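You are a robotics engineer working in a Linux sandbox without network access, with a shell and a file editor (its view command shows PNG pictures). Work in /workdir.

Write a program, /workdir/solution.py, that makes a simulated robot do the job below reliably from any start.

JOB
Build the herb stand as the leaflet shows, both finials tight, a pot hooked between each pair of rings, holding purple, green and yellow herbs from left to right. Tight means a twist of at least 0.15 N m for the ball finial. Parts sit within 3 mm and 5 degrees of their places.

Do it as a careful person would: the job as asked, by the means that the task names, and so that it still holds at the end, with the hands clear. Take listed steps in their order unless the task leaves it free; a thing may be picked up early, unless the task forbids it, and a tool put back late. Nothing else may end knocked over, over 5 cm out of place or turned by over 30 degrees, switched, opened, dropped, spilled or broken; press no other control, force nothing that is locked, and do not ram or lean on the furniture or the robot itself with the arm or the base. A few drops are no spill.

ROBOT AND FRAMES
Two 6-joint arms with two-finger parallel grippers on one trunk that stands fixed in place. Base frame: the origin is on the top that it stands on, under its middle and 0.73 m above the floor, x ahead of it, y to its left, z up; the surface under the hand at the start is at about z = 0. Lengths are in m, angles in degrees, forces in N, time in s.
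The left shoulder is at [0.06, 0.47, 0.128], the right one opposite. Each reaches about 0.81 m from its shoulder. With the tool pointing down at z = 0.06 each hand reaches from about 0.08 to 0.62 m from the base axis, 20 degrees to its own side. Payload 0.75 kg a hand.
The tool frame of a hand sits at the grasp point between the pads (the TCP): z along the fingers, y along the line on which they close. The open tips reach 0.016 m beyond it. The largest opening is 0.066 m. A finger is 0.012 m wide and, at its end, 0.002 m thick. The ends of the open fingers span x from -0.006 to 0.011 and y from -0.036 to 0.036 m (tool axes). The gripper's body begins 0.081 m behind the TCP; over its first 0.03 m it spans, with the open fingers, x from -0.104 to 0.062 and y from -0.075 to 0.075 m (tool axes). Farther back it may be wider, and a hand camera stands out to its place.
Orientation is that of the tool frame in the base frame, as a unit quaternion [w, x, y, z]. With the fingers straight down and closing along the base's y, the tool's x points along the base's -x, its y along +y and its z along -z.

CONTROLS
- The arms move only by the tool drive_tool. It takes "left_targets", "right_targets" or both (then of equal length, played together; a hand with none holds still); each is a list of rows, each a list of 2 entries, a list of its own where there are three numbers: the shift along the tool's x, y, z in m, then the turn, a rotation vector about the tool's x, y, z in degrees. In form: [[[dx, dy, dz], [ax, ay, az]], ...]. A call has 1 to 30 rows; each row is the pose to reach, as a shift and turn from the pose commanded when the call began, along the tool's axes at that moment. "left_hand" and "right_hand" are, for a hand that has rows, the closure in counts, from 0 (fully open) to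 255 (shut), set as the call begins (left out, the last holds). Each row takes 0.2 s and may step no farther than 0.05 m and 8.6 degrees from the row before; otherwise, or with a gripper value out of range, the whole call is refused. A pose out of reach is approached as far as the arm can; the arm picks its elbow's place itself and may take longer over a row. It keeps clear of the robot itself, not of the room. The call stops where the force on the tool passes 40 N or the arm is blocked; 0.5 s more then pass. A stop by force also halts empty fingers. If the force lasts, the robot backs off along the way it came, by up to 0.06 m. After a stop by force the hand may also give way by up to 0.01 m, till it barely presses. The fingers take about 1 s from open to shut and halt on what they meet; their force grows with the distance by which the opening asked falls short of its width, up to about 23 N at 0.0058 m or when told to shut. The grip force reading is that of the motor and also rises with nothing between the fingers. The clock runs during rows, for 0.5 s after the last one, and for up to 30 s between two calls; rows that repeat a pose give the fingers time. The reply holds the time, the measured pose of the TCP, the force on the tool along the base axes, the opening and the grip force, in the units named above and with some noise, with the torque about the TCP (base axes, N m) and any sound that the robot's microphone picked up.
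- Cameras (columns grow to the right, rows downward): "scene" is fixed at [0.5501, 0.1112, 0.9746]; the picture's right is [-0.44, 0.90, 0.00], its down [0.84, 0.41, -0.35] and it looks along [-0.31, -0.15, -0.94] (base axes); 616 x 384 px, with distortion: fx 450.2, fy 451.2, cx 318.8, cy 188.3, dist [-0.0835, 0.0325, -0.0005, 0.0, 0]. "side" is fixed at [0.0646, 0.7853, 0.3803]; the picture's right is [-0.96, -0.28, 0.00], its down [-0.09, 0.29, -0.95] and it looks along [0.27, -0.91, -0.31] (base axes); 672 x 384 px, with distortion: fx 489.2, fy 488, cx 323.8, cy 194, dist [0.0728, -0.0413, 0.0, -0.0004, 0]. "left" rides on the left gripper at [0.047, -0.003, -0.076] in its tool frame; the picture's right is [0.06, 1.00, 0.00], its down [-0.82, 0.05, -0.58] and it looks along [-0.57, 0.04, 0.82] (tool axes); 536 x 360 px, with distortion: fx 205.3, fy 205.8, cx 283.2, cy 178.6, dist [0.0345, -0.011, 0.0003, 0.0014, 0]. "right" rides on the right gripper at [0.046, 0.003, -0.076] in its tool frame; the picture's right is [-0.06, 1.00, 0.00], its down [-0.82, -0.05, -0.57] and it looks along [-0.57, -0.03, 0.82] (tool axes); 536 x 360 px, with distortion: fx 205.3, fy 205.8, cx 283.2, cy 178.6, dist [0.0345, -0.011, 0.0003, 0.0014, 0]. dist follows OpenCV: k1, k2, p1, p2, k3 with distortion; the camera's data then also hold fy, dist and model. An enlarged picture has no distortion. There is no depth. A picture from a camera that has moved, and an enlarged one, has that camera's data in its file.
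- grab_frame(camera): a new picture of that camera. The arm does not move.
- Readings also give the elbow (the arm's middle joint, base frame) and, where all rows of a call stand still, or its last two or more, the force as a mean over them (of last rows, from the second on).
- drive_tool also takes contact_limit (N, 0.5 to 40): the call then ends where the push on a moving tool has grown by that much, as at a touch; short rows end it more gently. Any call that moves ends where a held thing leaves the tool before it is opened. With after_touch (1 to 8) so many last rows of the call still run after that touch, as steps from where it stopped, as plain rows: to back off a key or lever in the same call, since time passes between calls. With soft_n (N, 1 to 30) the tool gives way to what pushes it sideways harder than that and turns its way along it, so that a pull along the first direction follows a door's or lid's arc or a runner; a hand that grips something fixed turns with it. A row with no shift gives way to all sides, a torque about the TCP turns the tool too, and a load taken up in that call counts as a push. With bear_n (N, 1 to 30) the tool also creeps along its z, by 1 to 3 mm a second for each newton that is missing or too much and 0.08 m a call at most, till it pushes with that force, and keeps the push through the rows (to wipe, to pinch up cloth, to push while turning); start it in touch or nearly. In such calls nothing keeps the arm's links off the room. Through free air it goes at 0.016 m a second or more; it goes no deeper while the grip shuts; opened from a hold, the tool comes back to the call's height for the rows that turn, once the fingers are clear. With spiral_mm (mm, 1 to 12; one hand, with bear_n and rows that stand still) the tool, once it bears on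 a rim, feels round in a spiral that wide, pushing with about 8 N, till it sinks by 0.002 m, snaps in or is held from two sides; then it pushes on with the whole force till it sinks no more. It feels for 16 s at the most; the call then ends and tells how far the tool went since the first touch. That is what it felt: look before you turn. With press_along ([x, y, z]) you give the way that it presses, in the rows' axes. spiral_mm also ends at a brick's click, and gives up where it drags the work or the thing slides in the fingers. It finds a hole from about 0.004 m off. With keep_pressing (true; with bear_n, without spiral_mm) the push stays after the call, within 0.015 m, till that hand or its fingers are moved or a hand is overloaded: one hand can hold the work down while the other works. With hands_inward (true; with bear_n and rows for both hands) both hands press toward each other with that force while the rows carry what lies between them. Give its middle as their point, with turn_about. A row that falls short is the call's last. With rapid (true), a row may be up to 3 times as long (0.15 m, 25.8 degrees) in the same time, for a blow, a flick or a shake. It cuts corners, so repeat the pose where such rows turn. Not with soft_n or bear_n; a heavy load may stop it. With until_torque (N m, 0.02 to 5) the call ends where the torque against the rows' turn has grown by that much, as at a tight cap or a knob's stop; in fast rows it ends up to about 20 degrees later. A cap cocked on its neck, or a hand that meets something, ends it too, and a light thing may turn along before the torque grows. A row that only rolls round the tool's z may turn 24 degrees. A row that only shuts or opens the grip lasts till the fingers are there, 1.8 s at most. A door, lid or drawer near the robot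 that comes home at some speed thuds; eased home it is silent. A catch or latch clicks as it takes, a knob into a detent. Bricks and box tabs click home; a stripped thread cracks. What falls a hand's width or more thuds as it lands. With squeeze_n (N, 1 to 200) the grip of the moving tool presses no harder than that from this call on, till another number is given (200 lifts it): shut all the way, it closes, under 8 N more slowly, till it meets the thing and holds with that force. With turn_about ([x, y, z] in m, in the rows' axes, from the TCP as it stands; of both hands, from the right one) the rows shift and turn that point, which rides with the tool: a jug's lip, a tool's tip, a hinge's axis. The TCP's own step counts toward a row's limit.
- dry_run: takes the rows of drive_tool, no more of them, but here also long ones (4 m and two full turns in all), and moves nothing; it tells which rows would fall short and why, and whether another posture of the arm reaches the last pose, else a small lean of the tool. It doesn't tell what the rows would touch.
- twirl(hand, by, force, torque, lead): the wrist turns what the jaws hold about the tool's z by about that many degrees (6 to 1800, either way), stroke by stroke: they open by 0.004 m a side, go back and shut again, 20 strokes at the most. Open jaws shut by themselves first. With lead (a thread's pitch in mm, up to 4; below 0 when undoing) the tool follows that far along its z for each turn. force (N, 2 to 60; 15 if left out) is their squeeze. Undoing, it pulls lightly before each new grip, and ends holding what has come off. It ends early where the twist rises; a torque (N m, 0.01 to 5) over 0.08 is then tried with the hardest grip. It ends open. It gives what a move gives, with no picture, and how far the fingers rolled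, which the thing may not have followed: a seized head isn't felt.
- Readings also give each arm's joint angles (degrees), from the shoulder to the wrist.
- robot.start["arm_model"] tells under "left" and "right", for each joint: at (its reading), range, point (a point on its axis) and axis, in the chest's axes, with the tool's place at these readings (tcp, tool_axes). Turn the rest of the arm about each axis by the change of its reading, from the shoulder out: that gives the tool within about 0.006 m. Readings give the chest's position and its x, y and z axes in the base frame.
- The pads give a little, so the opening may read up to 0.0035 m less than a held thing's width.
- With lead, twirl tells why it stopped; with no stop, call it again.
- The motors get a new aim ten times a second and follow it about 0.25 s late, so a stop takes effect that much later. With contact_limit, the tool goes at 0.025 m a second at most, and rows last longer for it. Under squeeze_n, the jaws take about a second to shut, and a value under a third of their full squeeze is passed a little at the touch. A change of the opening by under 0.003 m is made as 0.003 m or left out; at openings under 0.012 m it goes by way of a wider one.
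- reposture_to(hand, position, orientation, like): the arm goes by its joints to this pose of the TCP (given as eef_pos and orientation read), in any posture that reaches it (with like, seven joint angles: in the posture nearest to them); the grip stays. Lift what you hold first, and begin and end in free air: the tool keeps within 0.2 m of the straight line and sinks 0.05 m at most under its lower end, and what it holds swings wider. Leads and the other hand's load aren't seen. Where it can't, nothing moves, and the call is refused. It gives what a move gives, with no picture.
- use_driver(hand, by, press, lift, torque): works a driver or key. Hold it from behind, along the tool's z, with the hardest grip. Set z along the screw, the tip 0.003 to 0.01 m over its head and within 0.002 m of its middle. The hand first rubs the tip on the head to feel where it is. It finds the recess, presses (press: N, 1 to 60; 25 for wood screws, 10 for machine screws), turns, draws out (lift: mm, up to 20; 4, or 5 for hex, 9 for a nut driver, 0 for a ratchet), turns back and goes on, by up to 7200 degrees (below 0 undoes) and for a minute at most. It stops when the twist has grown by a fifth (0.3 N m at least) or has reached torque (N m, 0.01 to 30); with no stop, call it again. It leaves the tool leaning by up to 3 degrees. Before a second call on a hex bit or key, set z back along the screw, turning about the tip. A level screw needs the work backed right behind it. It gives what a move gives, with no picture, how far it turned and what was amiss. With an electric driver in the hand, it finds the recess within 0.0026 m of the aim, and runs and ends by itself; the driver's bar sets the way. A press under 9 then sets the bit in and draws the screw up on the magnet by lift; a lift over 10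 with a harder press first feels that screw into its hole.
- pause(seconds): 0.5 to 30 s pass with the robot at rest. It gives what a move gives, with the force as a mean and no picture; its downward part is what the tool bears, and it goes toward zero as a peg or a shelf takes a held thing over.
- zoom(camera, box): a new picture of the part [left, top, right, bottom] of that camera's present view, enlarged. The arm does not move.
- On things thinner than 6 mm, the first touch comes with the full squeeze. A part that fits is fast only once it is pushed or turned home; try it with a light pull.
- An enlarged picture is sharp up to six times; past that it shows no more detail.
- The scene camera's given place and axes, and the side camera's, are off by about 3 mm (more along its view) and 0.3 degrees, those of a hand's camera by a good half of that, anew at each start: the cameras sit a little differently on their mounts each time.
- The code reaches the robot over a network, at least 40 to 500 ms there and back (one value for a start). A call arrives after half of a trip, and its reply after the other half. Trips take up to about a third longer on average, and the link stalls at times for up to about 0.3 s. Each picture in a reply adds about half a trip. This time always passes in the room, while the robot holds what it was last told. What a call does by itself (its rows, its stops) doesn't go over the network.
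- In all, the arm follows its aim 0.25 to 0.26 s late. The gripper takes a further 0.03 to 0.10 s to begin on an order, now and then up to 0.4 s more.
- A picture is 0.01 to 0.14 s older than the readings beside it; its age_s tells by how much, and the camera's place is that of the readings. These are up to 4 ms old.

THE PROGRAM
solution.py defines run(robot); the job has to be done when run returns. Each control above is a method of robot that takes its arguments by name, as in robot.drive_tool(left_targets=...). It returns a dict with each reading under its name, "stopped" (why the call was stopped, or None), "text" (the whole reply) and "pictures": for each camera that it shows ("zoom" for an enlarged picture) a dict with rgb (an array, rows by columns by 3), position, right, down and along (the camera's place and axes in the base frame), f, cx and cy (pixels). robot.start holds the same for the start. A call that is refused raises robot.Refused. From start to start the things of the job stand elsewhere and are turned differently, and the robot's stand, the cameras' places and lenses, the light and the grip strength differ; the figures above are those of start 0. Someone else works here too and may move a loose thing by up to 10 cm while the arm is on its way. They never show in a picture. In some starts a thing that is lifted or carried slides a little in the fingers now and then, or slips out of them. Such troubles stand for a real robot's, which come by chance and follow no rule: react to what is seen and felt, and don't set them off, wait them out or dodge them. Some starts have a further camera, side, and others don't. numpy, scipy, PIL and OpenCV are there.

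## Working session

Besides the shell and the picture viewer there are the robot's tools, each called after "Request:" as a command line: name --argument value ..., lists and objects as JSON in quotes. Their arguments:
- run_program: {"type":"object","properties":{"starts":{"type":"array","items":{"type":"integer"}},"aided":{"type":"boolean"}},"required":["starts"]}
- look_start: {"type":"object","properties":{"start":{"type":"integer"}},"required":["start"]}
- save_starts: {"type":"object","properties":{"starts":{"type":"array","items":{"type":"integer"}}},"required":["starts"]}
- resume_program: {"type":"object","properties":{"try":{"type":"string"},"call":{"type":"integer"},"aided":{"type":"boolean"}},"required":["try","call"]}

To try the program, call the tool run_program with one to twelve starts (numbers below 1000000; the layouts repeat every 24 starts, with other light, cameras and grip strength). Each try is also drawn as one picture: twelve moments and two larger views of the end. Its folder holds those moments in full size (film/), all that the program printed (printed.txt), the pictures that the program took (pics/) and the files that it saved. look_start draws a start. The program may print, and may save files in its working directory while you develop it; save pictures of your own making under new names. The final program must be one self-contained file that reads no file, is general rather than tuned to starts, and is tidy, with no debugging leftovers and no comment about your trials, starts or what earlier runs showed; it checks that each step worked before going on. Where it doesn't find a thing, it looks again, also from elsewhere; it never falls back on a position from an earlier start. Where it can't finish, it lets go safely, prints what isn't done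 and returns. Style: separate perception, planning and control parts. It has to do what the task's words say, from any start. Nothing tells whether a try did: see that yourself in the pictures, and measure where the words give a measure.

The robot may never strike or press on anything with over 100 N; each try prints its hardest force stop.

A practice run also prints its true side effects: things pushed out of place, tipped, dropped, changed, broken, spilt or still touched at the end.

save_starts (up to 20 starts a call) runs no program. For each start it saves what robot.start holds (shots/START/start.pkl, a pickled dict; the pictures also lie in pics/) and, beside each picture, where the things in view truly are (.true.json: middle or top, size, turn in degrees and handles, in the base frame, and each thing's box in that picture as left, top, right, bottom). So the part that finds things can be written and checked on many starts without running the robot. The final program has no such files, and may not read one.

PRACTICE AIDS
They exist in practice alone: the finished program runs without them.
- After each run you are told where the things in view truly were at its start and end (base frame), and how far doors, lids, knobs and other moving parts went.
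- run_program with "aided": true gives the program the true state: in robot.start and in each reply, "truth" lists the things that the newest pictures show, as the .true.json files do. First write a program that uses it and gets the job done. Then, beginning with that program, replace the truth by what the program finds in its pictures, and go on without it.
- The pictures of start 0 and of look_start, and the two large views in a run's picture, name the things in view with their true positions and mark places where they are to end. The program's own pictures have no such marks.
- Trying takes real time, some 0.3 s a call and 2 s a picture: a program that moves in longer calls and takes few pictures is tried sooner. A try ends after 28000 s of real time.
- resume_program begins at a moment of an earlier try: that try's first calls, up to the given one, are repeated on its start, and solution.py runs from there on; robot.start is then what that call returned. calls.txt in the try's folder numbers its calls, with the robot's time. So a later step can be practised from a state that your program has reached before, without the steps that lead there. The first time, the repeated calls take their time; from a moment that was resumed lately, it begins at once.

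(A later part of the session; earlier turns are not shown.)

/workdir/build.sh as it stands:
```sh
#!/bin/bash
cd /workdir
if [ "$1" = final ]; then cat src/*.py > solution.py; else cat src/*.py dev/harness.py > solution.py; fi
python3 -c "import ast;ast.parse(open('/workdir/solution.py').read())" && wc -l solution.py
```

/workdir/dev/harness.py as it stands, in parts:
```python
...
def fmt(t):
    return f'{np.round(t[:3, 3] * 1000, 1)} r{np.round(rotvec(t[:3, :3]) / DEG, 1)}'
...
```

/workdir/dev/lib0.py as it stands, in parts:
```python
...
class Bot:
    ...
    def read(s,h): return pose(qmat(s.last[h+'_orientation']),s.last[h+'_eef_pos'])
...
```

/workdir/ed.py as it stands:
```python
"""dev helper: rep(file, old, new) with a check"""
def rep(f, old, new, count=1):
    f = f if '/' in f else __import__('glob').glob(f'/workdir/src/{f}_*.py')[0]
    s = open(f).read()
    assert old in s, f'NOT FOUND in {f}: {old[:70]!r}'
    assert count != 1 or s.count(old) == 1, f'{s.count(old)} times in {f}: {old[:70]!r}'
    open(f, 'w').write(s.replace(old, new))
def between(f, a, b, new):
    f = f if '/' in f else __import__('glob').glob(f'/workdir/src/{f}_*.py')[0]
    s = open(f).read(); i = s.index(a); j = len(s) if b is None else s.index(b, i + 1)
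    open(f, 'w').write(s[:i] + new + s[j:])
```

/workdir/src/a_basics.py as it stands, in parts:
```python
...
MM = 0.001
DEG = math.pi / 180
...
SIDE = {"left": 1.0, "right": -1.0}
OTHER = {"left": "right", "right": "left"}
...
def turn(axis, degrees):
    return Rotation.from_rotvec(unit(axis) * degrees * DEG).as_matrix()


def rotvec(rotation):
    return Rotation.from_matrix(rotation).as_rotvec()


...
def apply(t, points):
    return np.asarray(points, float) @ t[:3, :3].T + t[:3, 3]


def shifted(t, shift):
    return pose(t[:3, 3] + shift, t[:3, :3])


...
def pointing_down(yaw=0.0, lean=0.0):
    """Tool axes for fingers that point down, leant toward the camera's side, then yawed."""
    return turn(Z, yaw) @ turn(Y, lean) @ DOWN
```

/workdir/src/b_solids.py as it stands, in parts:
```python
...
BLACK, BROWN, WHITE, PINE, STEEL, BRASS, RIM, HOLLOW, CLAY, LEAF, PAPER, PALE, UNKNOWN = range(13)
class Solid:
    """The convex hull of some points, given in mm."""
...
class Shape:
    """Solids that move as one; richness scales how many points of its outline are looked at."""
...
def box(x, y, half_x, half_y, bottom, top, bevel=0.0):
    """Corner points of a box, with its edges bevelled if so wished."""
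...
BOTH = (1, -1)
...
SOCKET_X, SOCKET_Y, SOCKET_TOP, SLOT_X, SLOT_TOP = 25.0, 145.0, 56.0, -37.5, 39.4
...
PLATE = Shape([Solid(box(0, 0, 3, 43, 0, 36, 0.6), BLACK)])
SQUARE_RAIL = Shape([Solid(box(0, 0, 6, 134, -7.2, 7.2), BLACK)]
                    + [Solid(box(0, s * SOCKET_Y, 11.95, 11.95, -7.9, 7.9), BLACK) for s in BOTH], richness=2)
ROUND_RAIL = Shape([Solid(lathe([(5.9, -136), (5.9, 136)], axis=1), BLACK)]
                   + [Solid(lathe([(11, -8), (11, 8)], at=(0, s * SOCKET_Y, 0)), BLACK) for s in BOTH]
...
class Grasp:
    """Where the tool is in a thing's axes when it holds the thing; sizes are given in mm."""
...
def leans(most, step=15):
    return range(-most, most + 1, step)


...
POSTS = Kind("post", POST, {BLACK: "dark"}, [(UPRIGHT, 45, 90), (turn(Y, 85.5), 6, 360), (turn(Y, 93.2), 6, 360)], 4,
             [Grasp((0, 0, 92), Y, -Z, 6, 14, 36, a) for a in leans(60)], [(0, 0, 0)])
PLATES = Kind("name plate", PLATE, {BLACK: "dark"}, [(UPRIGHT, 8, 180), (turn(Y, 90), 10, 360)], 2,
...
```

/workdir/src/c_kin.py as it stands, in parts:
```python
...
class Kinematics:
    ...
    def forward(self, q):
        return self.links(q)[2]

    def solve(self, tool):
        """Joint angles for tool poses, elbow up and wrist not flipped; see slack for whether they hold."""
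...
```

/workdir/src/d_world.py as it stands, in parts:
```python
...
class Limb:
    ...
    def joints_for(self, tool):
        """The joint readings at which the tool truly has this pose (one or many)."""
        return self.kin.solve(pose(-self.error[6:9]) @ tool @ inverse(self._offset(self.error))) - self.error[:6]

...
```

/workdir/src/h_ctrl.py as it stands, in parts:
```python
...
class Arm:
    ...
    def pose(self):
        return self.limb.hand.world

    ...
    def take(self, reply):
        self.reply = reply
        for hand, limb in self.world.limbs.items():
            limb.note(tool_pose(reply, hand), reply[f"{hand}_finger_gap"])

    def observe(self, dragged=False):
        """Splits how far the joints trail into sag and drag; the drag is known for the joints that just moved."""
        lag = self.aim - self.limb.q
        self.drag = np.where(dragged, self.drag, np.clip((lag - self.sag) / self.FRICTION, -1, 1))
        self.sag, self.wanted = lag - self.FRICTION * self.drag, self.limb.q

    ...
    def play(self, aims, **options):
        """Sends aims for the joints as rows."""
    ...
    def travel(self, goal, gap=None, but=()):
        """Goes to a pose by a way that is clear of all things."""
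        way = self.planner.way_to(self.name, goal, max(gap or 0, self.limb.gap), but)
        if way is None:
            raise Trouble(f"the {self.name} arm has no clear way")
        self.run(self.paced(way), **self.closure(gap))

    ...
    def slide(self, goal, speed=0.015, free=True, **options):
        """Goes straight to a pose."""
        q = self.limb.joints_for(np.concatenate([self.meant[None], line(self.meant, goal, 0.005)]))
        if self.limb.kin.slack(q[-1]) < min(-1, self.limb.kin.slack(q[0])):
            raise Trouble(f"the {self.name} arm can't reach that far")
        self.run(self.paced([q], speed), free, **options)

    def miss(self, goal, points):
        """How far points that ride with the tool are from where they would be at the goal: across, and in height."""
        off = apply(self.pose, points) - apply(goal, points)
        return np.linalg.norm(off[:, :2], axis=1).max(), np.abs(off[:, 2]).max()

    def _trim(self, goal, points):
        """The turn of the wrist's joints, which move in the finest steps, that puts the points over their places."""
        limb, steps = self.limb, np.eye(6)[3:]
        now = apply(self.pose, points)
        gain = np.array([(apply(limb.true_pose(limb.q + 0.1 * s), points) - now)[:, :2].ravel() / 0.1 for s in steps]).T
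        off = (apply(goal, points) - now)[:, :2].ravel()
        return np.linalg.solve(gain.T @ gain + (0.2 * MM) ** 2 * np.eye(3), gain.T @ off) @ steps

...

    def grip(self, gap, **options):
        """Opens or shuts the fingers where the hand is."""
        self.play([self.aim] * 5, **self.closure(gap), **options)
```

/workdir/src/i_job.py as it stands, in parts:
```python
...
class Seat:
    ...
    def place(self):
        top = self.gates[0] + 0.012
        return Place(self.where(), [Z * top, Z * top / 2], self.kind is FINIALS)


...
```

```bash
cd /workdir; cat runs/013_start*/dev.txt | grep -v "^   \[" | sed 's/  */ /g; s/\[ /[/g' | cut -c1-170 | sed 's/ drag.*//' 
```

```text
pose [335. 162. 230.] r[0. 180. 0.] [48.24 10.54 76.04 -0. 93.41 48.24]
arrive [-1.47 -0.19 -2.68] r [0.34 0.34 -0.23] sag [-0.14 -0.27 -0.12 0.08 -0.09 0.08]
slide [0.8 -1.54 1.94] r [-0.34 0. 0. ] sag [-0.14 -0.38 0.39 0.08 -0.24 0.08]
 try [-0.34 0.2 0.93] r [-0.34 0.11 0.34] sag [-0.14 -0.38 0.39 0.08 -0.24 0.08]
 try [1.42 0.46 3.4 ] r [-0.34 -0.46 -0. ] sag [-0.14 -0.38 -0.3 -0.09 0.35 -0.17]
 try [-0.22 -0.22 6.37] r [-0.46 -0.11 0. ] sag [-0.03 -0.38 -0.24 0.02 0.44 -0.06]
 try [0.54 -0.36 2.57] r [-0.23 -0.34 0. ] sag [0.04 -0.38 0.47 -0.23 -0.25 0. ]
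 try [0.06 0.76 1. ] r [-0. -0. -0.34] sag [-0.04 -0.38 0.38 -0.06 -0.03 -0.07]
 try [-0.18 0.8 -1.51] r [-0. 0.11 0. ] sag [0.06 -0.38 0.4 -0.09 -0.19 0.37]
 try [0.16 0.18 -0.59] r [-0.11 0. 0.46] sag [0.06 -0.38 -0.07 -0.09 0.13 0.24]
pause [-0.12 0.28 -1. ] r [-0.11 0.11 0.46] sag [0.05 -0.38 0.08 -0.03 0.03 -0.26]
down5 [1.09 0.03 -0.17] r [-0.11 -0.11 0.11] sag [0.05 -0.38 0.31 -0.11 0. -0.26]
down25 [0.02 1.08 -1.33] r [0.11 0.11 0. ] sag [0.05 -0.38 0.14 -0.11 -0.13 -0.26]
up [-0.42 0.32 -0.27] r [-0.11 -0.11 -0. ] sag [0.05 -0.09 -0.32 -0.11 0.21 -0.26]
slide [0.78 -0.78 2.03] r [-0.11 -0.11 0. ] sag [0.05 -0.09 0.18 -0.11 -0.05 -0.26]
 try [-0.55 -0.12 -2.04] r [0.34 -0. -0.46] sag [0.05 -0.09 0.18 -0.11 -0.05 -0.26]
 try [0.6 0.06 -0.53] r [-0.11 0.34 0.34] sag [-0.17 -0.09 0.06 0.12 0.01 -0. ]
 try [1.25 1.29 -2.44] r [0.46 -0.11 -0.23] sag [0.12 -0.09 0.26 -0.22 -0.12 -0.08]
 try [-0.17 -0.23 -3.14] r [0.11 0.23 -0.11] sag [0.02 -0.09 0.05 0.28 0.03 0.18]
 try [-0.36 -0.78 0.89] r [-0.11 0.23 -0. ] sag [0.05 -0.09 -0.19 0.06 0.26 0.25]
 try [0.61 0.01 0.1 ] r [0. 0. 0.11] sag [0.11 -0.09 0.28 -0.16 -0.12 0.25]
 try [-0.45 0.29 0.16] r [0.11 0.23 0.11] sag [0.11 -0.09 0.03 -0.02 0.18 0.15]
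 try [1.09 1.43 -1.04] r [0.34 -0. -0.11] sag [0.09 -0.09 0.14 -0.05 -0.05 0.07]
pause [0.99 1.53 -1.54] r [0.34 0. -0.11] sag [0.09 -0.09 -0.04 0.25 0.08 0.3 ]
down5 [1.09 1.73 -2.34] r [0.34 -0. -0.11] sag [0.09 -0.09 -0.22 0.25 0.24 0.29]
down25 [1.67 0.85 0.09] r [0.23 -0.11 -0.11] sag [0.09 -0.09 0.28 0.25 -0.07 0.29]
up [-0.93 0.61 -1.94] r [0.11 0.23 0.23] sag [0.09 -0.07 -0.11 0.25 0.06 0.25]
pose [335. 0. 220.] r[-116.4 116.4 20.5] [62.94 53.94 11.22 -12.12 132.16 146.16]
Traceback (most recent call last):
 File "solution.py", line 1750, in run
 script(job, spy, first)
 ~~~~~~^^^^^^^^^^^^^^^^^
 File "<string>", line 16, in script
 File "solution.py", line 1391, in travel
 raise Trouble(f"the {self.name} arm has no clear way")
<run_path>.Trouble: the left arm has no clear way
calls 27 t 45.2 real 24 {'drive_tool': 21, 'pause': 3}
pose [335. -162. 230.] r[0. 180. 0.] [48.22 10.53 76.07 0. 93.4 48.22]
arrive [-1.91 -0.59 -2.68] r [-0.57 0.46 0.11] sag [-0.17 -0.35 -0.04 0.04 -0.35 -0.05]
slide [0.33 1.91 0.99] r [0.34 -0.23 -0.23] sag [-0.17 -0.28 0.06 0.04 -0.1 -0.05]
 try [1.88 -0.08 2.23] r [0.23 -0.46 -0.34] sag [-0.17 -0.28 0.06 0.04 -0.1 -0.05]
 try [0.47 -0.79 0.53] r [0. -0.23 0.11] sag [-0.17 -0.28 0.09 0.08 0.12 -0.16]
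 try [-0.89 -0.49 1.13] r [0.34 0.23 -0.23] sag [-0.17 -0.28 -0.11 0.25 0.26 -0.03]
 try [0.63 -0.67 1.6 ] r [0.23 -0.23 -0.23] sag [-0.17 -0.28 -0.07 -0.14 0.05 -0.09]
 try [1.36 -0.3 3.63] r [0.23 -0.46 0.34] sag [-0.12 -0.28 -0.16 -0.01 0.19 -0.19]
 try [0.7 -0.28 2.92] r [0.23 -0.34 -0.34] sag [-0.12 -0.28 0.13 0.18 0.06 0.23]
 try [-0.45 0.01 1.27] r [0.11 0.11 0.23] sag [-0.11 -0.28 0.17 0.23 0.05 -0.2 ]
 try [-0.12 0.14 0.17] r [0.11 0.11 -0.34] sag [-0.05 -0.28 0.3 0.03 -0.15 0.18]
pause [-0.32 -0.06 -0.83] r [0.11 0.11 -0.34] sag [-0.05 -0.28 0.19 -0.02 -0.02 -0.25]
down5 [-0.5 -0.84 -2.23] r [0. 0.23 -0.34] sag [-0.05 -0.28 -0.06 -0.02 0.09 -0.25]
down25 [1.78 -1.48 -0.37] r [-0.11 -0.11 -0. ] sag [-0.05 -0.28 0.34 0.01 -0.13 -0.25]
up [-1.48 -0.16 -2.09] r [-0.23 0.11 0. ] sag [-0.17 -0.26 -0.09 0.08 0.03 -0.25]
slide [0.82 0.4 0.89] r [0. 0.11 -0. ] sag [-0.17 -0.33 0.45 0.08 -0.32 -0.25]
 try [0.36 0.04 0.09] r [0. 0.11 0.34] sag [-0.17 -0.33 0.45 0.08 -0.32 -0.25]
 try [-0.42 -0.25 0.57] r [0. 0.23 -0.46] sag [-0.17 -0.33 0.1 0.14 0.06 0.08]
 try [-0.25 0.57 -0.25] r [0.23 0.23 0.11] sag [-0.17 -0.33 0.15 0.1 -0.06 -0.46]
 try [0.33 -0.87 2.2 ] r [-0. 0. 0.23] sag [-0.17 -0.33 -0.09 -0.08 0.21 -0.19]
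 try [0.15 -0.19 -0.23] r [0.11 0.11 0.23] sag [-0.17 -0.33 0.24 0.14 -0.18 -0.01]
pause [0.15 -0.39 -0.13] r [0.11 0.11 0.23] sag [-0.06 -0.33 0.06 -0.03 -0.01 0.25]
down5 [1.79 -1.35 0.34] r [-0.11 -0.23 0.23] sag [-0.07 -0.33 0.17 0.08 -0.04 0.25]
down25 [1.89 -1.75 1.04] r [-0.11 -0.23 0.23] sag [-0.07 -0.33 0.23 0.08 -0.15 0.25]
up [-0.12 0.2 -1.09] r [-0. -0.11 -0. ] sag [-0.16 -0.23 -0.11 0.17 0.17 0.25]
pose [335. -0. 220.] r[116.4 116.4 -20.5] [62.93 53.93 11.24 -12.12 132.15 146.14]
Traceback (most recent call last):
 File "solution.py", line 1750, in run
 script(job, spy, first)
 ~~~~~~^^^^^^^^^^^^^^^^^
 File "<string>", line 16, in script
 File "solution.py", line 1391, in travel
 raise Trouble(f"the {self.name} arm has no clear way")
<run_path>.Trouble: the right arm has no clear way
calls 25 t 42.3 real 23 {'drive_tool': 20, 'pause': 3}
```

```bash
cd /workdir; cat > dev/script.py <<'E'
def script(job,spy,first):
    n=int(os.getcwd().split('start')[-1]); h='left' if n%2==0 else 'right'; s=SIDE[h]; mode=n//2
    arm=job.arms[h]; limb=arm.limb; kin=limb.kin
    job.arms[OTHER[h]].slide(pose((.34,-s*.4,.3),pointing_down()),.03)
    def err(G,pts): return arm.miss(G,pts)[0]*1000
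    def planar(G,pts):
        now,want=apply(arm.pose,pts),apply(G,pts); c=now.mean(0); a=(now-c)[:,:2]; b=(want-want.mean(0))[:,:2]
        return c,(want.mean(0)-c),math.atan2(np.sum(a[:,0]*b[:,1]-a[:,1]*b[:,0]),np.sum(a*b))/DEG
    def cart(G,pts,g,zz):
        c,d,yaw=planar(G,pts); d=d*[1,1,zz]*g
        return pose(c+d)@pose(rotation=turn(Z,yaw*g))@pose(-c)@arm.command
    def ups(C,amp=7): return [kin.solve(shifted(C,Z*amp*MM*k)) for k in (1,1,.5,.2,0)]
    def settle(G,pts,tol):
        log=[]; last=np.zeros(6)
        if mode==2:
            arm.observe(); lat=np.array([1,0,0,1,0,1.]); arm.drag*=1-lat; arm.command=kin.forward(limb.q+arm.sag+arm.FRICTION*arm.drag)
        for k in range(8):
            if k and err(G,pts)<tol: break
            zz=float(arm.miss(G,pts)[1]>2.5*MM)
            if mode==0: arm.play(ups(cart(G,pts,1 if k==0 else .6,zz)))
            if mode==1:
                C=cart(G,pts,1 if k==0 else .7,zz) if k==0 else kin.forward(arm.aim+.7*arm._trim(G,pts)); arm.play(ups(C))
            if mode==2:
                C=cart(G,pts,1,zz) if k==0 else kin.forward(arm.aim+.7*arm._trim(G,pts)); arm.play(ups(C) if k==0 else [kin.solve(C)]*2)
            if mode==3:
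                C=cart(G,pts,1 if k==0 else .7,zz); arm.play(ups(C) if k==0 else [kin.solve(C)]*2)
            log.append(round(err(G,pts),1))
        return log
    sq=np.array([(x,y,.09) for x in (-.007,.007) for y in (-.007,.007)]); rail=np.array([(.145,0,.01),(-.145,0,.01)]); res=[]
    for G,pts in ((pose((.335,s*.162,.25),pointing_down(0,0)),sq),(pose((.335,s*.0,.22),pointing_down(s*90,20)),rail@turn(Y,20)),(pose((.33,s*.1,.25),pointing_down(s*90,30)),sq@turn(Y,30))):
        print('pose',fmt(G),limb.joints_for(G))
        arm.travel(shifted(G,Z*.02))
        for k in range(4):
            arm.slide(G); e0=err(G,pts)
            log=settle(G,pts,.35)
            arm.take(spy.pause(seconds=2)); e1=err(G,pts); C=arm.command
            arm.play([kin.solve(shifted(C,-Z*d*MM)) for d in (2.5,5)]); e2=err(G,pts)
            arm.play([kin.solve(shifted(C,-Z*d*MM)) for d in (10,15,20,25)]); e3=err(G,pts)
            print(f'slide {e0:.1f} tries {log} pause {e1:.1f} down5 {e2:.1f} down25 {e3:.1f}'); res.append((len(log),log[-1],e1,e2,e3))
            G=shifted(G,(.002,-.001,0)); arm.observe(); arm.slide(shifted(G,Z*.015))
    print('MEAN',mode,np.mean(res,0))
E
./build.sh
```

```text
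1758 solution.py
```

Request:
run_program --starts '[0,3,4,7]'

```text
start 0: the program ran to its end; ended at 215 s after 133 calls; force stops 0; side effects: none; picture: runs/014_start0/film.png
truly, at the start (base frame, m): name plate middle [0.425, 0.017, 0.026], turned -90.0 degrees; square post middle [0.39, -0.208, 0.086], turned -90.0 degrees; square rail middle [0.214, 0.017, 0.026], turned -90.0 degrees; hanging pot middle [0.37, 0.321, 0.049], turned -69.0 degrees; round rail middle [0.156, 0.017, 0.024], turned -90.0 degrees; purple lavender bunch middle [0.142, -0.242, 0.06], turned 77.0 degrees; yellow camomile bunch middle [0.403, -0.287, 0.06], turned -136.0 degrees; hanging pot middle [0.261, 0.337, 0.049], turned -90.0 degrees; green basil bunch middle [0.229, -0.338, 0.06], turned -76.0 degrees; square post middle [0.39, 0.242, 0.086], turned -90.0 degrees; hanging pot middle [0.216, 0.242, 0.049], turned -90.0 degrees; ball finial middle [0.316, 0.257, 0.021], turned 81.0 degrees; ball finial middle [0.31, -0.208, 0.027], turned -90.0 degrees; herb stand foot middle [0.31, 0.017, 0.032], turned -90.0 degrees; white work board middle [0.29, 0.017, 0.017], turned -90.0 degrees; leaflet middle [0.59, -0.017, 0.133], turned -90.0 degrees
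truly, at the end (base frame, m): name plate middle [0.425, 0.017, 0.026], turned -90.0 degrees; square post middle [0.39, -0.208, 0.086], turned -90.0 degrees; square rail middle [0.214, 0.017, 0.026], turned -90.0 degrees; hanging pot middle [0.37, 0.321, 0.049], turned -69.0 degrees; round rail middle [0.156, 0.017, 0.024], turned -90.0 degrees; purple lavender bunch middle [0.142, -0.242, 0.06], turned 77.0 degrees; yellow camomile bunch middle [0.403, -0.287, 0.06], turned -136.0 degrees; hanging pot middle [0.261, 0.337, 0.049], turned -90.0 degrees; green basil bunch middle [0.229, -0.338, 0.06], turned -76.0 degrees; square post middle [0.39, 0.242, 0.086], turned -90.0 degrees; hanging pot middle [0.216, 0.242, 0.049], turned -90.0 degrees; ball finial middle [0.316, 0.257, 0.021], turned 81.0 degrees; ball finial middle [0.31, -0.208, 0.027], turned -90.0 degrees; herb stand foot middle [0.31, 0.017, 0.032], turned -90.0 degrees; white work board middle [0.29, 0.017, 0.017], turned -90.0 degrees; leaflet middle [0.59, -0.017, 0.133], turned -90.0 degrees

start 3: the program ran to its end; ended at 232 s after 140 calls; force stops 0; side effects: none; picture: runs/014_start3/film.png
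truly, at the start (base frame, m): name plate middle [0.425, -0.033, 0.026], turned -90.0 degrees; square post middle [0.39, -0.258, 0.086], turned -90.0 degrees; square rail middle [0.214, -0.033, 0.026], turned -90.0 degrees; hanging pot middle [0.376, 0.287, 0.049], turned -90.0 degrees; round rail middle [0.156, -0.033, 0.024], turned -90.0 degrees; purple lavender bunch middle [0.145, -0.354, 0.06], turned -89.0 degrees; yellow camomile bunch middle [0.43, -0.357, 0.06], turned -52.0 degrees; hanging pot middle [0.261, 0.287, 0.049], turned -90.0 degrees; green basil bunch middle [0.137, -0.281, 0.06], turned 159.0 degrees; square post middle [0.39, 0.192, 0.086], turned -90.0 degrees; hanging pot middle [0.216, 0.192, 0.049], turned -90.0 degrees; ball finial middle [0.31, 0.192, 0.027], turned -90.0 degrees; ball finial middle [0.298, -0.275, 0.021], turned -80.0 degrees; herb stand foot middle [0.31, -0.033, 0.032], turned -90.0 degrees; white work board middle [0.29, -0.033, 0.017], turned -90.0 degrees; leaflet middle [0.576, -0.045, 0.133], turned -93.0 degrees
truly, at the end (base frame, m): name plate middle [0.425, -0.033, 0.026], turned -90.0 degrees; square post middle [0.39, -0.258, 0.086], turned -90.0 degrees; square rail middle [0.214, -0.033, 0.026], turned -90.0 degrees; hanging pot middle [0.376, 0.287, 0.049], turned -90.0 degrees; round rail middle [0.156, -0.033, 0.024], turned -90.0 degrees; purple lavender bunch middle [0.145, -0.354, 0.06], turned -89.0 degrees; yellow camomile bunch middle [0.43, -0.357, 0.06], turned -52.0 degrees; hanging pot middle [0.261, 0.287, 0.049], turned -90.0 degrees; green basil bunch middle [0.137, -0.281, 0.06], turned 159.0 degrees; square post middle [0.39, 0.192, 0.086], turned -90.0 degrees; hanging pot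 middle [0.216, 0.192, 0.049], turned -90.0 degrees; ball finial middle [0.31, 0.192, 0.027], turned -90.0 degrees; ball finial middle [0.298, -0.275, 0.021], turned -80.0 degrees; herb stand foot middle [0.31, -0.033, 0.032], turned -90.0 degrees; white work board middle [0.29, -0.033, 0.017], turned -90.0 degrees; leaflet middle [0.576, -0.045, 0.133], turned -93.0 degrees

start 4: the program ran to its end; ended at 171 s after 133 calls; force stops 0; side effects: none; picture: runs/014_start4/film.png
truly, at the start (base frame, m): name plate middle [0.425, 0.017, 0.026], turned -90.0 degrees; square post middle [0.39, -0.208, 0.086], turned -90.0 degrees; square rail middle [0.214, 0.017, 0.026], turned -90.0 degrees; hanging pot middle [0.376, 0.337, 0.049], turned -90.0 degrees; round rail middle [0.156, 0.017, 0.024], turned -90.0 degrees; purple lavender bunch middle [0.237, -0.28, 0.06], turned 2.0 degrees; yellow camomile bunch middle [0.397, -0.303, 0.06], turned -90.0 degrees; hanging pot middle [0.248, 0.348, 0.049], turned -147.0 degrees; green basil bunch middle [0.329, -0.337, 0.06], turned 9.0 degrees; square post middle [0.39, 0.242, 0.086], turned -90.0 degrees; hanging pot middle [0.216, 0.242, 0.049], turned -90.0 degrees; ball finial middle [0.31, 0.242, 0.027], turned -90.0 degrees; ball finial middle [0.302, -0.207, 0.022], turned 151.0 degrees; herb stand foot middle [0.31, 0.017, 0.032], turned -90.0 degrees; white work board middle [0.29, 0.017, 0.017], turned -90.0 degrees; leaflet middle [0.572, -0.028, 0.133], turned -93.0 degrees
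truly, at the end (base frame, m): name plate middle [0.425, 0.017, 0.026], turned -90.0 degrees; square post middle [0.39, -0.208, 0.086], turned -90.0 degrees; square rail middle [0.214, 0.017, 0.026], turned -90.0 degrees; hanging pot middle [0.376, 0.337, 0.049], turned -90.0 degrees; round rail middle [0.156, 0.017, 0.024], turned -90.0 degrees; purple lavender bunch middle [0.237, -0.28, 0.06], turned 2.0 degrees; yellow camomile bunch middle [0.397, -0.303, 0.06], turned -90.0 degrees; hanging pot middle [0.248, 0.348, 0.049], turned -147.0 degrees; green basil bunch middle [0.329, -0.337, 0.06], turned 9.0 degrees; square post middle [0.39, 0.242, 0.086], turned -90.0 degrees; hanging pot middle [0.216, 0.242, 0.049], turned -90.0 degrees; ball finial middle [0.31, 0.242, 0.027], turned -90.0 degrees; ball finial middle [0.302, -0.207, 0.022], turned 151.0 degrees; herb stand foot middle [0.31, 0.017, 0.032], turned -90.0 degrees; white work board middle [0.29, 0.017, 0.017], turned -90.0 degrees; leaflet middle [0.572, -0.028, 0.133], turned -93.0 degrees

start 7: the program ran to its end; ended at 179 s after 131 calls; force stops 0; side effects: none; picture: runs/014_start7/film.png
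truly, at the start (base frame, m): name plate middle [0.425, 0.017, 0.026], turned -90.0 degrees; square post middle [0.39, -0.208, 0.086], turned -90.0 degrees; square rail middle [0.214, 0.017, 0.026], turned -90.0 degrees; hanging pot middle [0.374, 0.318, 0.049], turned 25.0 degrees; round rail middle [0.156, 0.017, 0.024], turned -90.0 degrees; purple lavender bunch middle [0.438, -0.283, 0.06], turned 9.0 degrees; yellow camomile bunch middle [0.206, -0.287, 0.06], turned -158.0 degrees; hanging pot middle [0.261, 0.337, 0.049], turned -90.0 degrees; green basil bunch middle [0.035, -0.272, 0.022], turned -85.0 degrees; square post middle [0.39, 0.242, 0.086], turned -90.0 degrees; hanging pot middle [0.216, 0.242, 0.049], turned -90.0 degrees; ball finial middle [0.31, 0.242, 0.027], turned -90.0 degrees; ball finial middle [0.31, -0.208, 0.027], turned -90.0 degrees; herb stand foot middle [0.31, 0.017, 0.032], turned -90.0 degrees; white work board middle [0.29, 0.017, 0.017], turned -90.0 degrees; leaflet middle [0.563, -0.018, 0.133], turned -91.0 degrees
truly, at the end (base frame, m): name plate middle [0.425, 0.017, 0.026], turned -90.0 degrees; square post middle [0.39, -0.208, 0.086], turned -90.0 degrees; square rail middle [0.214, 0.017, 0.026], turned -90.0 degrees; hanging pot middle [0.374, 0.318, 0.049], turned 25.0 degrees; round rail middle [0.156, 0.017, 0.024], turned -90.0 degrees; purple lavender bunch middle [0.438, -0.283, 0.06], turned 9.0 degrees; yellow camomile bunch middle [0.206, -0.287, 0.06], turned -158.0 degrees; hanging pot middle [0.261, 0.337, 0.049], turned -90.0 degrees; green basil bunch middle [0.035, -0.272, 0.022], turned -85.0 degrees; square post middle [0.39, 0.242, 0.086], turned -90.0 degrees; hanging pot middle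 [0.216, 0.242, 0.049], turned -90.0 degrees; ball finial middle [0.31, 0.242, 0.027], turned -90.0 degrees; ball finial middle [0.31, -0.208, 0.027], turned -90.0 degrees; herb stand foot middle [0.31, 0.017, 0.032], turned -90.0 degrees; white work board middle [0.29, 0.017, 0.017], turned -90.0 degrees; leaflet middle [0.563, -0.018, 0.133], turned -91.0 degrees
```

```bash
cd /workdir; cat runs/014_start*/dev.txt | grep -v "^   \[" | sed 's/  */ /g; s/\[ /[/g; s/np.float64//g; s/[()]//g' | cut -c1-170 
```

```text
pose [335. 162. 250.] r[0. 180. 0.] [48.24 10.94 71.66 -0. 97.4 48.24]
slide 1.1 tries [0.6, 0.4, 0.9, 0.9, 0.4, 0.6, 0.2] pause 0.4 down5 0.2 down25 0.3
slide 1.3 tries [0.2] pause 0.3 down5 0.7 down25 1.1
slide 2.6 tries [0.8, 0.3] pause 0.1 down5 0.3 down25 0.6
slide 2.9 tries [1.5, 1.1, 0.5, 0.8, 0.3] pause 0.4 down5 0.1 down25 0.2
pose [335. 0. 220.] r[116.4 -116.4 20.5] [55.6 27.04 55.36 11.28 81.06 145.47]
slide 2.3 tries [1.4, 1.2, 0.7, 1.4, 0.5, 0.8, 0.5, 0.2] pause 0.4 down5 0.7 down25 0.9
slide 2.1 tries [1.6, 1.5, 0.7, 0.8, 0.6, 1.0, 0.6, 0.4] pause 0.6 down5 0.4 down25 0.3
slide 2.3 tries [1.5, 1.3, 0.8, 0.5, 1.1, 1.0, 1.2, 1.3] pause 1.5 down5 1.0 down25 1.3
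slide 0.8 tries [1.7, 1.4, 1.2, 0.6, 0.6, 1.6, 1.4, 1.5] pause 1.5 down5 1.2 down25 1.5
pose [330. 100. 250.] r[110.4 -110.4 29.6] [45.01 4.31 85.61 22.19 69.37 130.94]
slide 1.4 tries [0.8, 0.6, 0.6, 0.6, 0.4, 0.1] pause 0.4 down5 0.3 down25 1.4
slide 3.9 tries [1.0, 1.0, 1.1, 1.3, 0.5, 0.4, 0.6, 0.4] pause 0.5 down5 0.2 down25 0.6
slide 2.4 tries [1.7, 0.2] pause 0.3 down5 0.4 down25 0.5
slide 2.2 tries [0.7, 0.6, 0.9, 1.2, 0.9, 0.3] pause 0.5 down5 0.2 down25 0.5
MEAN 0 [5.75 0.45 0.57 0.48 0.75]
calls 133 t 215.1 real 127 {'drive_tool': 111, 'pause': 14}
pose [335. -162. 250.] r[0. 180. 0.] [48.23 10.93 71.7 0. 97.38 48.23]
slide 2.1 tries [0.5, 1.0, 0.9, 1.0, 0.3] pause 0.4 down5 0.5 down25 0.6
slide 3.0 tries [0.8, 0.8, 1.1, 1.1, 0.7, 0.8, 0.7, 0.7] pause 0.7 down5 1.0 down25 0.8
slide 1.9 tries [0.4, 0.9, 0.5, 0.4, 0.6, 0.8, 0.3] pause 0.3 down5 0.2 down25 0.5
slide 2.8 tries [1.0, 1.1, 0.7, 0.5, 0.1] pause 0.5 down5 0.3 down25 0.3
pose [335. -0. 220.] r[-116.4 -116.4 -20.5] [55.6 27.02 55.4 11.28 81.03 145.46]
slide 2.6 tries [1.2, 0.7, 0.6, 0.5, 0.9, 0.7, 1.2, 1.4] pause 1.2 down5 1.0 down25 1.3
slide 1.6 tries [1.8, 0.8, 0.7, 0.8, 0.9, 0.8, 2.1, 0.4] pause 0.4 down5 0.6 down25 1.4
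slide 3.1 tries [0.8, 1.2, 1.3, 0.5, 0.7, 1.2, 0.8, 0.9] pause 1.0 down5 0.7 down25 1.3
slide 1.8 tries [0.6, 1.5, 1.7, 2.5, 0.4, 0.3] pause 0.4 down5 0.3 down25 0.8
pose [330. -100. 250.] r[-110.4 -110.4 -29.6] [45. 4.3 85.63 22.2 69.35 130.92]
slide 0.4 tries [0.9, 0.3] pause 0.6 down5 1.0 down25 1.3
slide 2.9 tries [0.8, 0.6, 0.1] pause 0.3 down5 0.8 down25 0.7
slide 2.2 tries [1.7, 1.8, 1.1, 1.1, 0.7, 0.7, 0.7, 0.3] pause 0.6 down5 0.4 down25 0.9
slide 2.1 tries [1.5, 0.8, 0.5, 0.5, 1.9, 0.7, 0.4, 0.2] pause 0.4 down5 0.3 down25 0.4
MEAN 1 [6.33 0.44 0.56 0.58 0.85]
calls 140 t 231.7 real 138 {'drive_tool': 121, 'pause': 15}
pose [335. 162. 250.] r[0. 180. 0.] [48.24 10.93 71.71 -0. 97.36 48.24]
slide 1.5 tries [0.6, 0.5, 0.4, 0.5, 0.1] pause 0.3 down5 0.5 down25 0.3
slide 0.7 tries [2.0, 1.4, 0.7, 0.8, 1.7, 1.3, 1.2, 1.2] pause 0.9 down5 1.8 down25 2.2
slide 0.9 tries [0.7, 0.7, 1.1, 1.1, 0.4, 0.4, 0.5, 0.5] pause 0.6 down5 0.2 down25 0.2
slide 1.5 tries [0.8, 0.9, 0.9, 1.0, 1.5, 0.9, 1.2, 0.7] pause 0.8 down5 0.7 down25 1.2
pose [335. 0. 220.] r[116.4 -116.4 20.5] [55.6 27.03 55.42 11.28 81.01 145.46]
slide 1.8 tries [1.3, 1.3, 1.2, 1.1, 0.7, 0.7, 0.2] pause 0.2 down5 0.3 down25 0.6
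slide 1.9 tries [1.7, 1.4, 0.7, 0.7, 1.0, 1.1, 0.5, 0.5] pause 0.6 down5 0.7 down25 1.0
slide 1.1 tries [1.3, 0.2] pause 0.4 down5 0.5 down25 0.4
slide 1.5 tries [1.0, 0.9, 0.6, 0.5, 1.0, 1.1, 0.3] pause 0.1 down5 0.1 down25 0.8
pose [330. 100. 250.] r[110.4 -110.4 29.6] [45.01 4.31 85.65 22.2 69.33 130.92]
slide 0.2 tries [2.1, 1.5, 0.3] pause 0.2 down5 0.4 down25 0.8
slide 1.2 tries [1.9, 0.5, 0.5, 0.5, 0.6, 0.4, 0.4, 0.4] pause 0.3 down5 1.2 down25 1.8
slide 2.2 tries [2.0, 0.3] pause 0.3 down5 1.0 down25 0.7
slide 1.7 tries [0.8, 0.8, 0.2] pause 0.3 down5 0.3 down25 0.7
MEAN 2 [5.75 0.41 0.42 0.64 0.9 ]
calls 133 t 170.6 real 105 {'drive_tool': 87, 'pause': 15}
pose [335. -162. 250.] r[0. 180. 0.] [48.22 10.94 71.69 0. 97.37 48.22]
slide 0.8 tries [0.1] pause 0.3 down5 0.3 down25 0.5
slide 1.1 tries [0.6, 0.7, 0.6, 0.5, 0.6, 0.6, 0.4, 0.5] pause 0.5 down5 0.3 down25 0.6
slide 1.5 tries [1.3, 0.9, 0.6, 0.6, 0.6, 0.6, 0.6, 0.5] pause 0.3 down5 1.6 down25 2.4
slide 0.9 tries [0.7, 0.4, 0.4, 0.3] pause 0.5 down5 0.5 down25 0.4
pose [335. -0. 220.] r[-116.4 -116.4 -20.5] [55.59 27.04 55.39 11.28 81.03 145.45]
slide 1.1 tries [0.9, 0.9, 1.2, 1.4, 0.9, 0.9, 1.0, 1.1] pause 1.1 down5 1.5 down25 1.5
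slide 1.4 tries [1.3, 1.3, 1.3, 0.9, 1.4, 1.3, 1.3, 1.2] pause 1.2 down5 1.7 down25 2.1
slide 1.9 tries [1.2, 1.0, 1.1, 0.8, 0.8, 0.8, 0.8, 0.7] pause 0.6 down5 1.0 down25 1.0
slide 1.0 tries [0.6, 0.7, 1.0, 0.8, 0.8, 0.5, 0.4, 0.8] pause 0.7 down5 1.5 down25 1.8
pose [330. -100. 250.] r[-110.4 -110.4 -29.6] [44.99 4.32 85.63 22.2 69.35 130.91]
slide 2.2 tries [1.7, 0.9, 0.1] pause 0.2 down5 0.3 down25 1.1
slide 2.6 tries [0.8, 0.4, 0.4, 1.1, 0.9, 0.7, 0.7, 0.6] pause 0.6 down5 1.6 down25 1.1
slide 1.2 tries [0.6, 0.3] pause 0.5 down5 1.0 down25 1.1
slide 0.7 tries [0.3] pause 0.3 down5 0.6 down25 0.5
MEAN 3 [5.58 0.54 0.58 1. 1.18]
calls 131 t 178.7 real 107 {'drive_tool': 89, 'pause': 15}
```

```bash
cd /workdir; cp dev/script_main.py dev/script.py; python3 - <<'E'
from ed import *
between('h',"    def _trim(self","    def grip(self",'''    def settle(self, goal, points, tolerance, leeway=2.5 * MM):
        """Comes down on a pose again and again, so that friction always acts alike, till the points are in place."""
        for attempt in range(12):
            now, wanted = apply(self.pose, points), apply(goal, points)
            middle, gain = now.mean(0), 1.0 if attempt == 0 else 0.6
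            shift = (wanted.mean(0) - middle) * [1, 1, self.miss(goal, points)[1] > leeway]
            spin = rotvec(goal[:3, :3] @ self.pose[:3, :3].T)
            spin[:2] *= np.linalg.norm(spin[:2]) > 0.6 * DEG
            command = pose(middle + gain * shift, Rotation.from_rotvec(gain * spin).as_matrix()) @ pose(-middle) @ self.command
            self.play(self.limb.kin.solve(np.array([shifted(command, Z * 0.007 * share) for share in (1, 1, 0.5, 0.2, 0)])))
            self.free = True
            across, height = self.miss(goal, points)
            if across < tolerance * (1 + 0.1 * attempt) and height < leeway:
                break

    def sink(self, depth, speed=0.003):
        """Moves the command straight down and leaves all else as it is, so that a settled hand stays true."""
        if self.free:
            self.observe()
        self.wanted, self.free = self.limb.joints_for(shifted(self.meant, -Z * depth)), False
        shares = np.linspace(0, 1, math.ceil(abs(depth) / speed) + 1)[1:]
        self.play(self.limb.kin.solve(np.array([shifted(self.command, -Z * depth * share) for share in shares])))

''')
rep('b','''SQUARE_RAIL = Shape([Solid(box(0, 0, 6, 134, -7.2, 7.2), BLACK)]
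                    + [Solid(box(0, s * SOCKET_Y, 11.95, 11.95, -7.9, 7.9), BLACK) for s in BOTH], richness=2)''',
'''SQUARE_RAIL = Shape([Solid(box(0, 0, 6, 134, -7.2, 7.2), BLACK)]
                    + [Solid(box(*wall, -7.9, 7.9), BLACK) for s, t in itertools.product(BOTH, BOTH)
                       for wall in ((t * 9.8, s * SOCKET_Y, 2.15, 11.95), (0, s * SOCKET_Y + t * 9.8, 11.95, 2.15))], richness=2)''')
rep('b',"[Grasp((0, 0, 92), Y, -Z, 6, 14, 36, a) for a in leans(60)]","[Grasp((0, 0, 95), Y, -Z, 6, 14, 36, a, max(0, -a) / 30) for a in leans(60)]")
rep('b',"for a in leans(60)], [(0, 0, 0)])","for a in leans(60)], box(0, 0, 7, 7, 0, 0)[::2])")
E
grep -n "keys" src/*.py | cut -c1-160; python3 -c "
import glob
for f in sorted(glob.glob('/workdir/src/*.py'))[:2]: exec(open(f).read())
print(POSTS.keys)"
```

```text
src/b_solids.py:14:        keys = np.round(hull.equations * [1, 1, 1, 10], 4) + 0.0
src/b_solids.py:15:        _, first, face = np.unique(keys, axis=0, return_index=True, return_inverse=True)
src/b_solids.py:157:    def __init__(self, name, shape, hues, rests, spins, grasps, keys):
src/b_solids.py:164:        self.keys = np.array(keys, float) * MM
src/i_job.py:150:            keys = apply(part.world, part.kind.keys)
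src/i_job.py:151:            close_up = np.concatenate([k + box(0, 0, 0.03, 0.03, -0.025, 0.04) for k in keys])
src/i_job.py:156:            goal, keys = seat.tool(part, height), apply(part.local, part.kind.keys)
src/i_job.py:157:            print(f"   align miss {arm.miss(goal, keys) * 1000:.2f}")
src/i_job.py:158:            if arm.miss(goal, keys) < seat.tolerance:
src/i_job.py:160:            arm.settle(goal, keys, 0.7 * seat.tolerance)
src/i_job.py:167:        keys = apply(part.local, part.kind.keys)
src/i_job.py:168:        print(f"   lower to {height * 1000:.0f}: off {off * 1000} keys {((apply(arm.pose, keys) - apply(goal, keys))[:, :2] * 1000).round(2).to
[[-0.007 -0.007  0.   ]
 [-0.007  0.007  0.   ]
 [ 0.007 -0.007  0.   ]
 [ 0.007  0.007  0.   ]]
```

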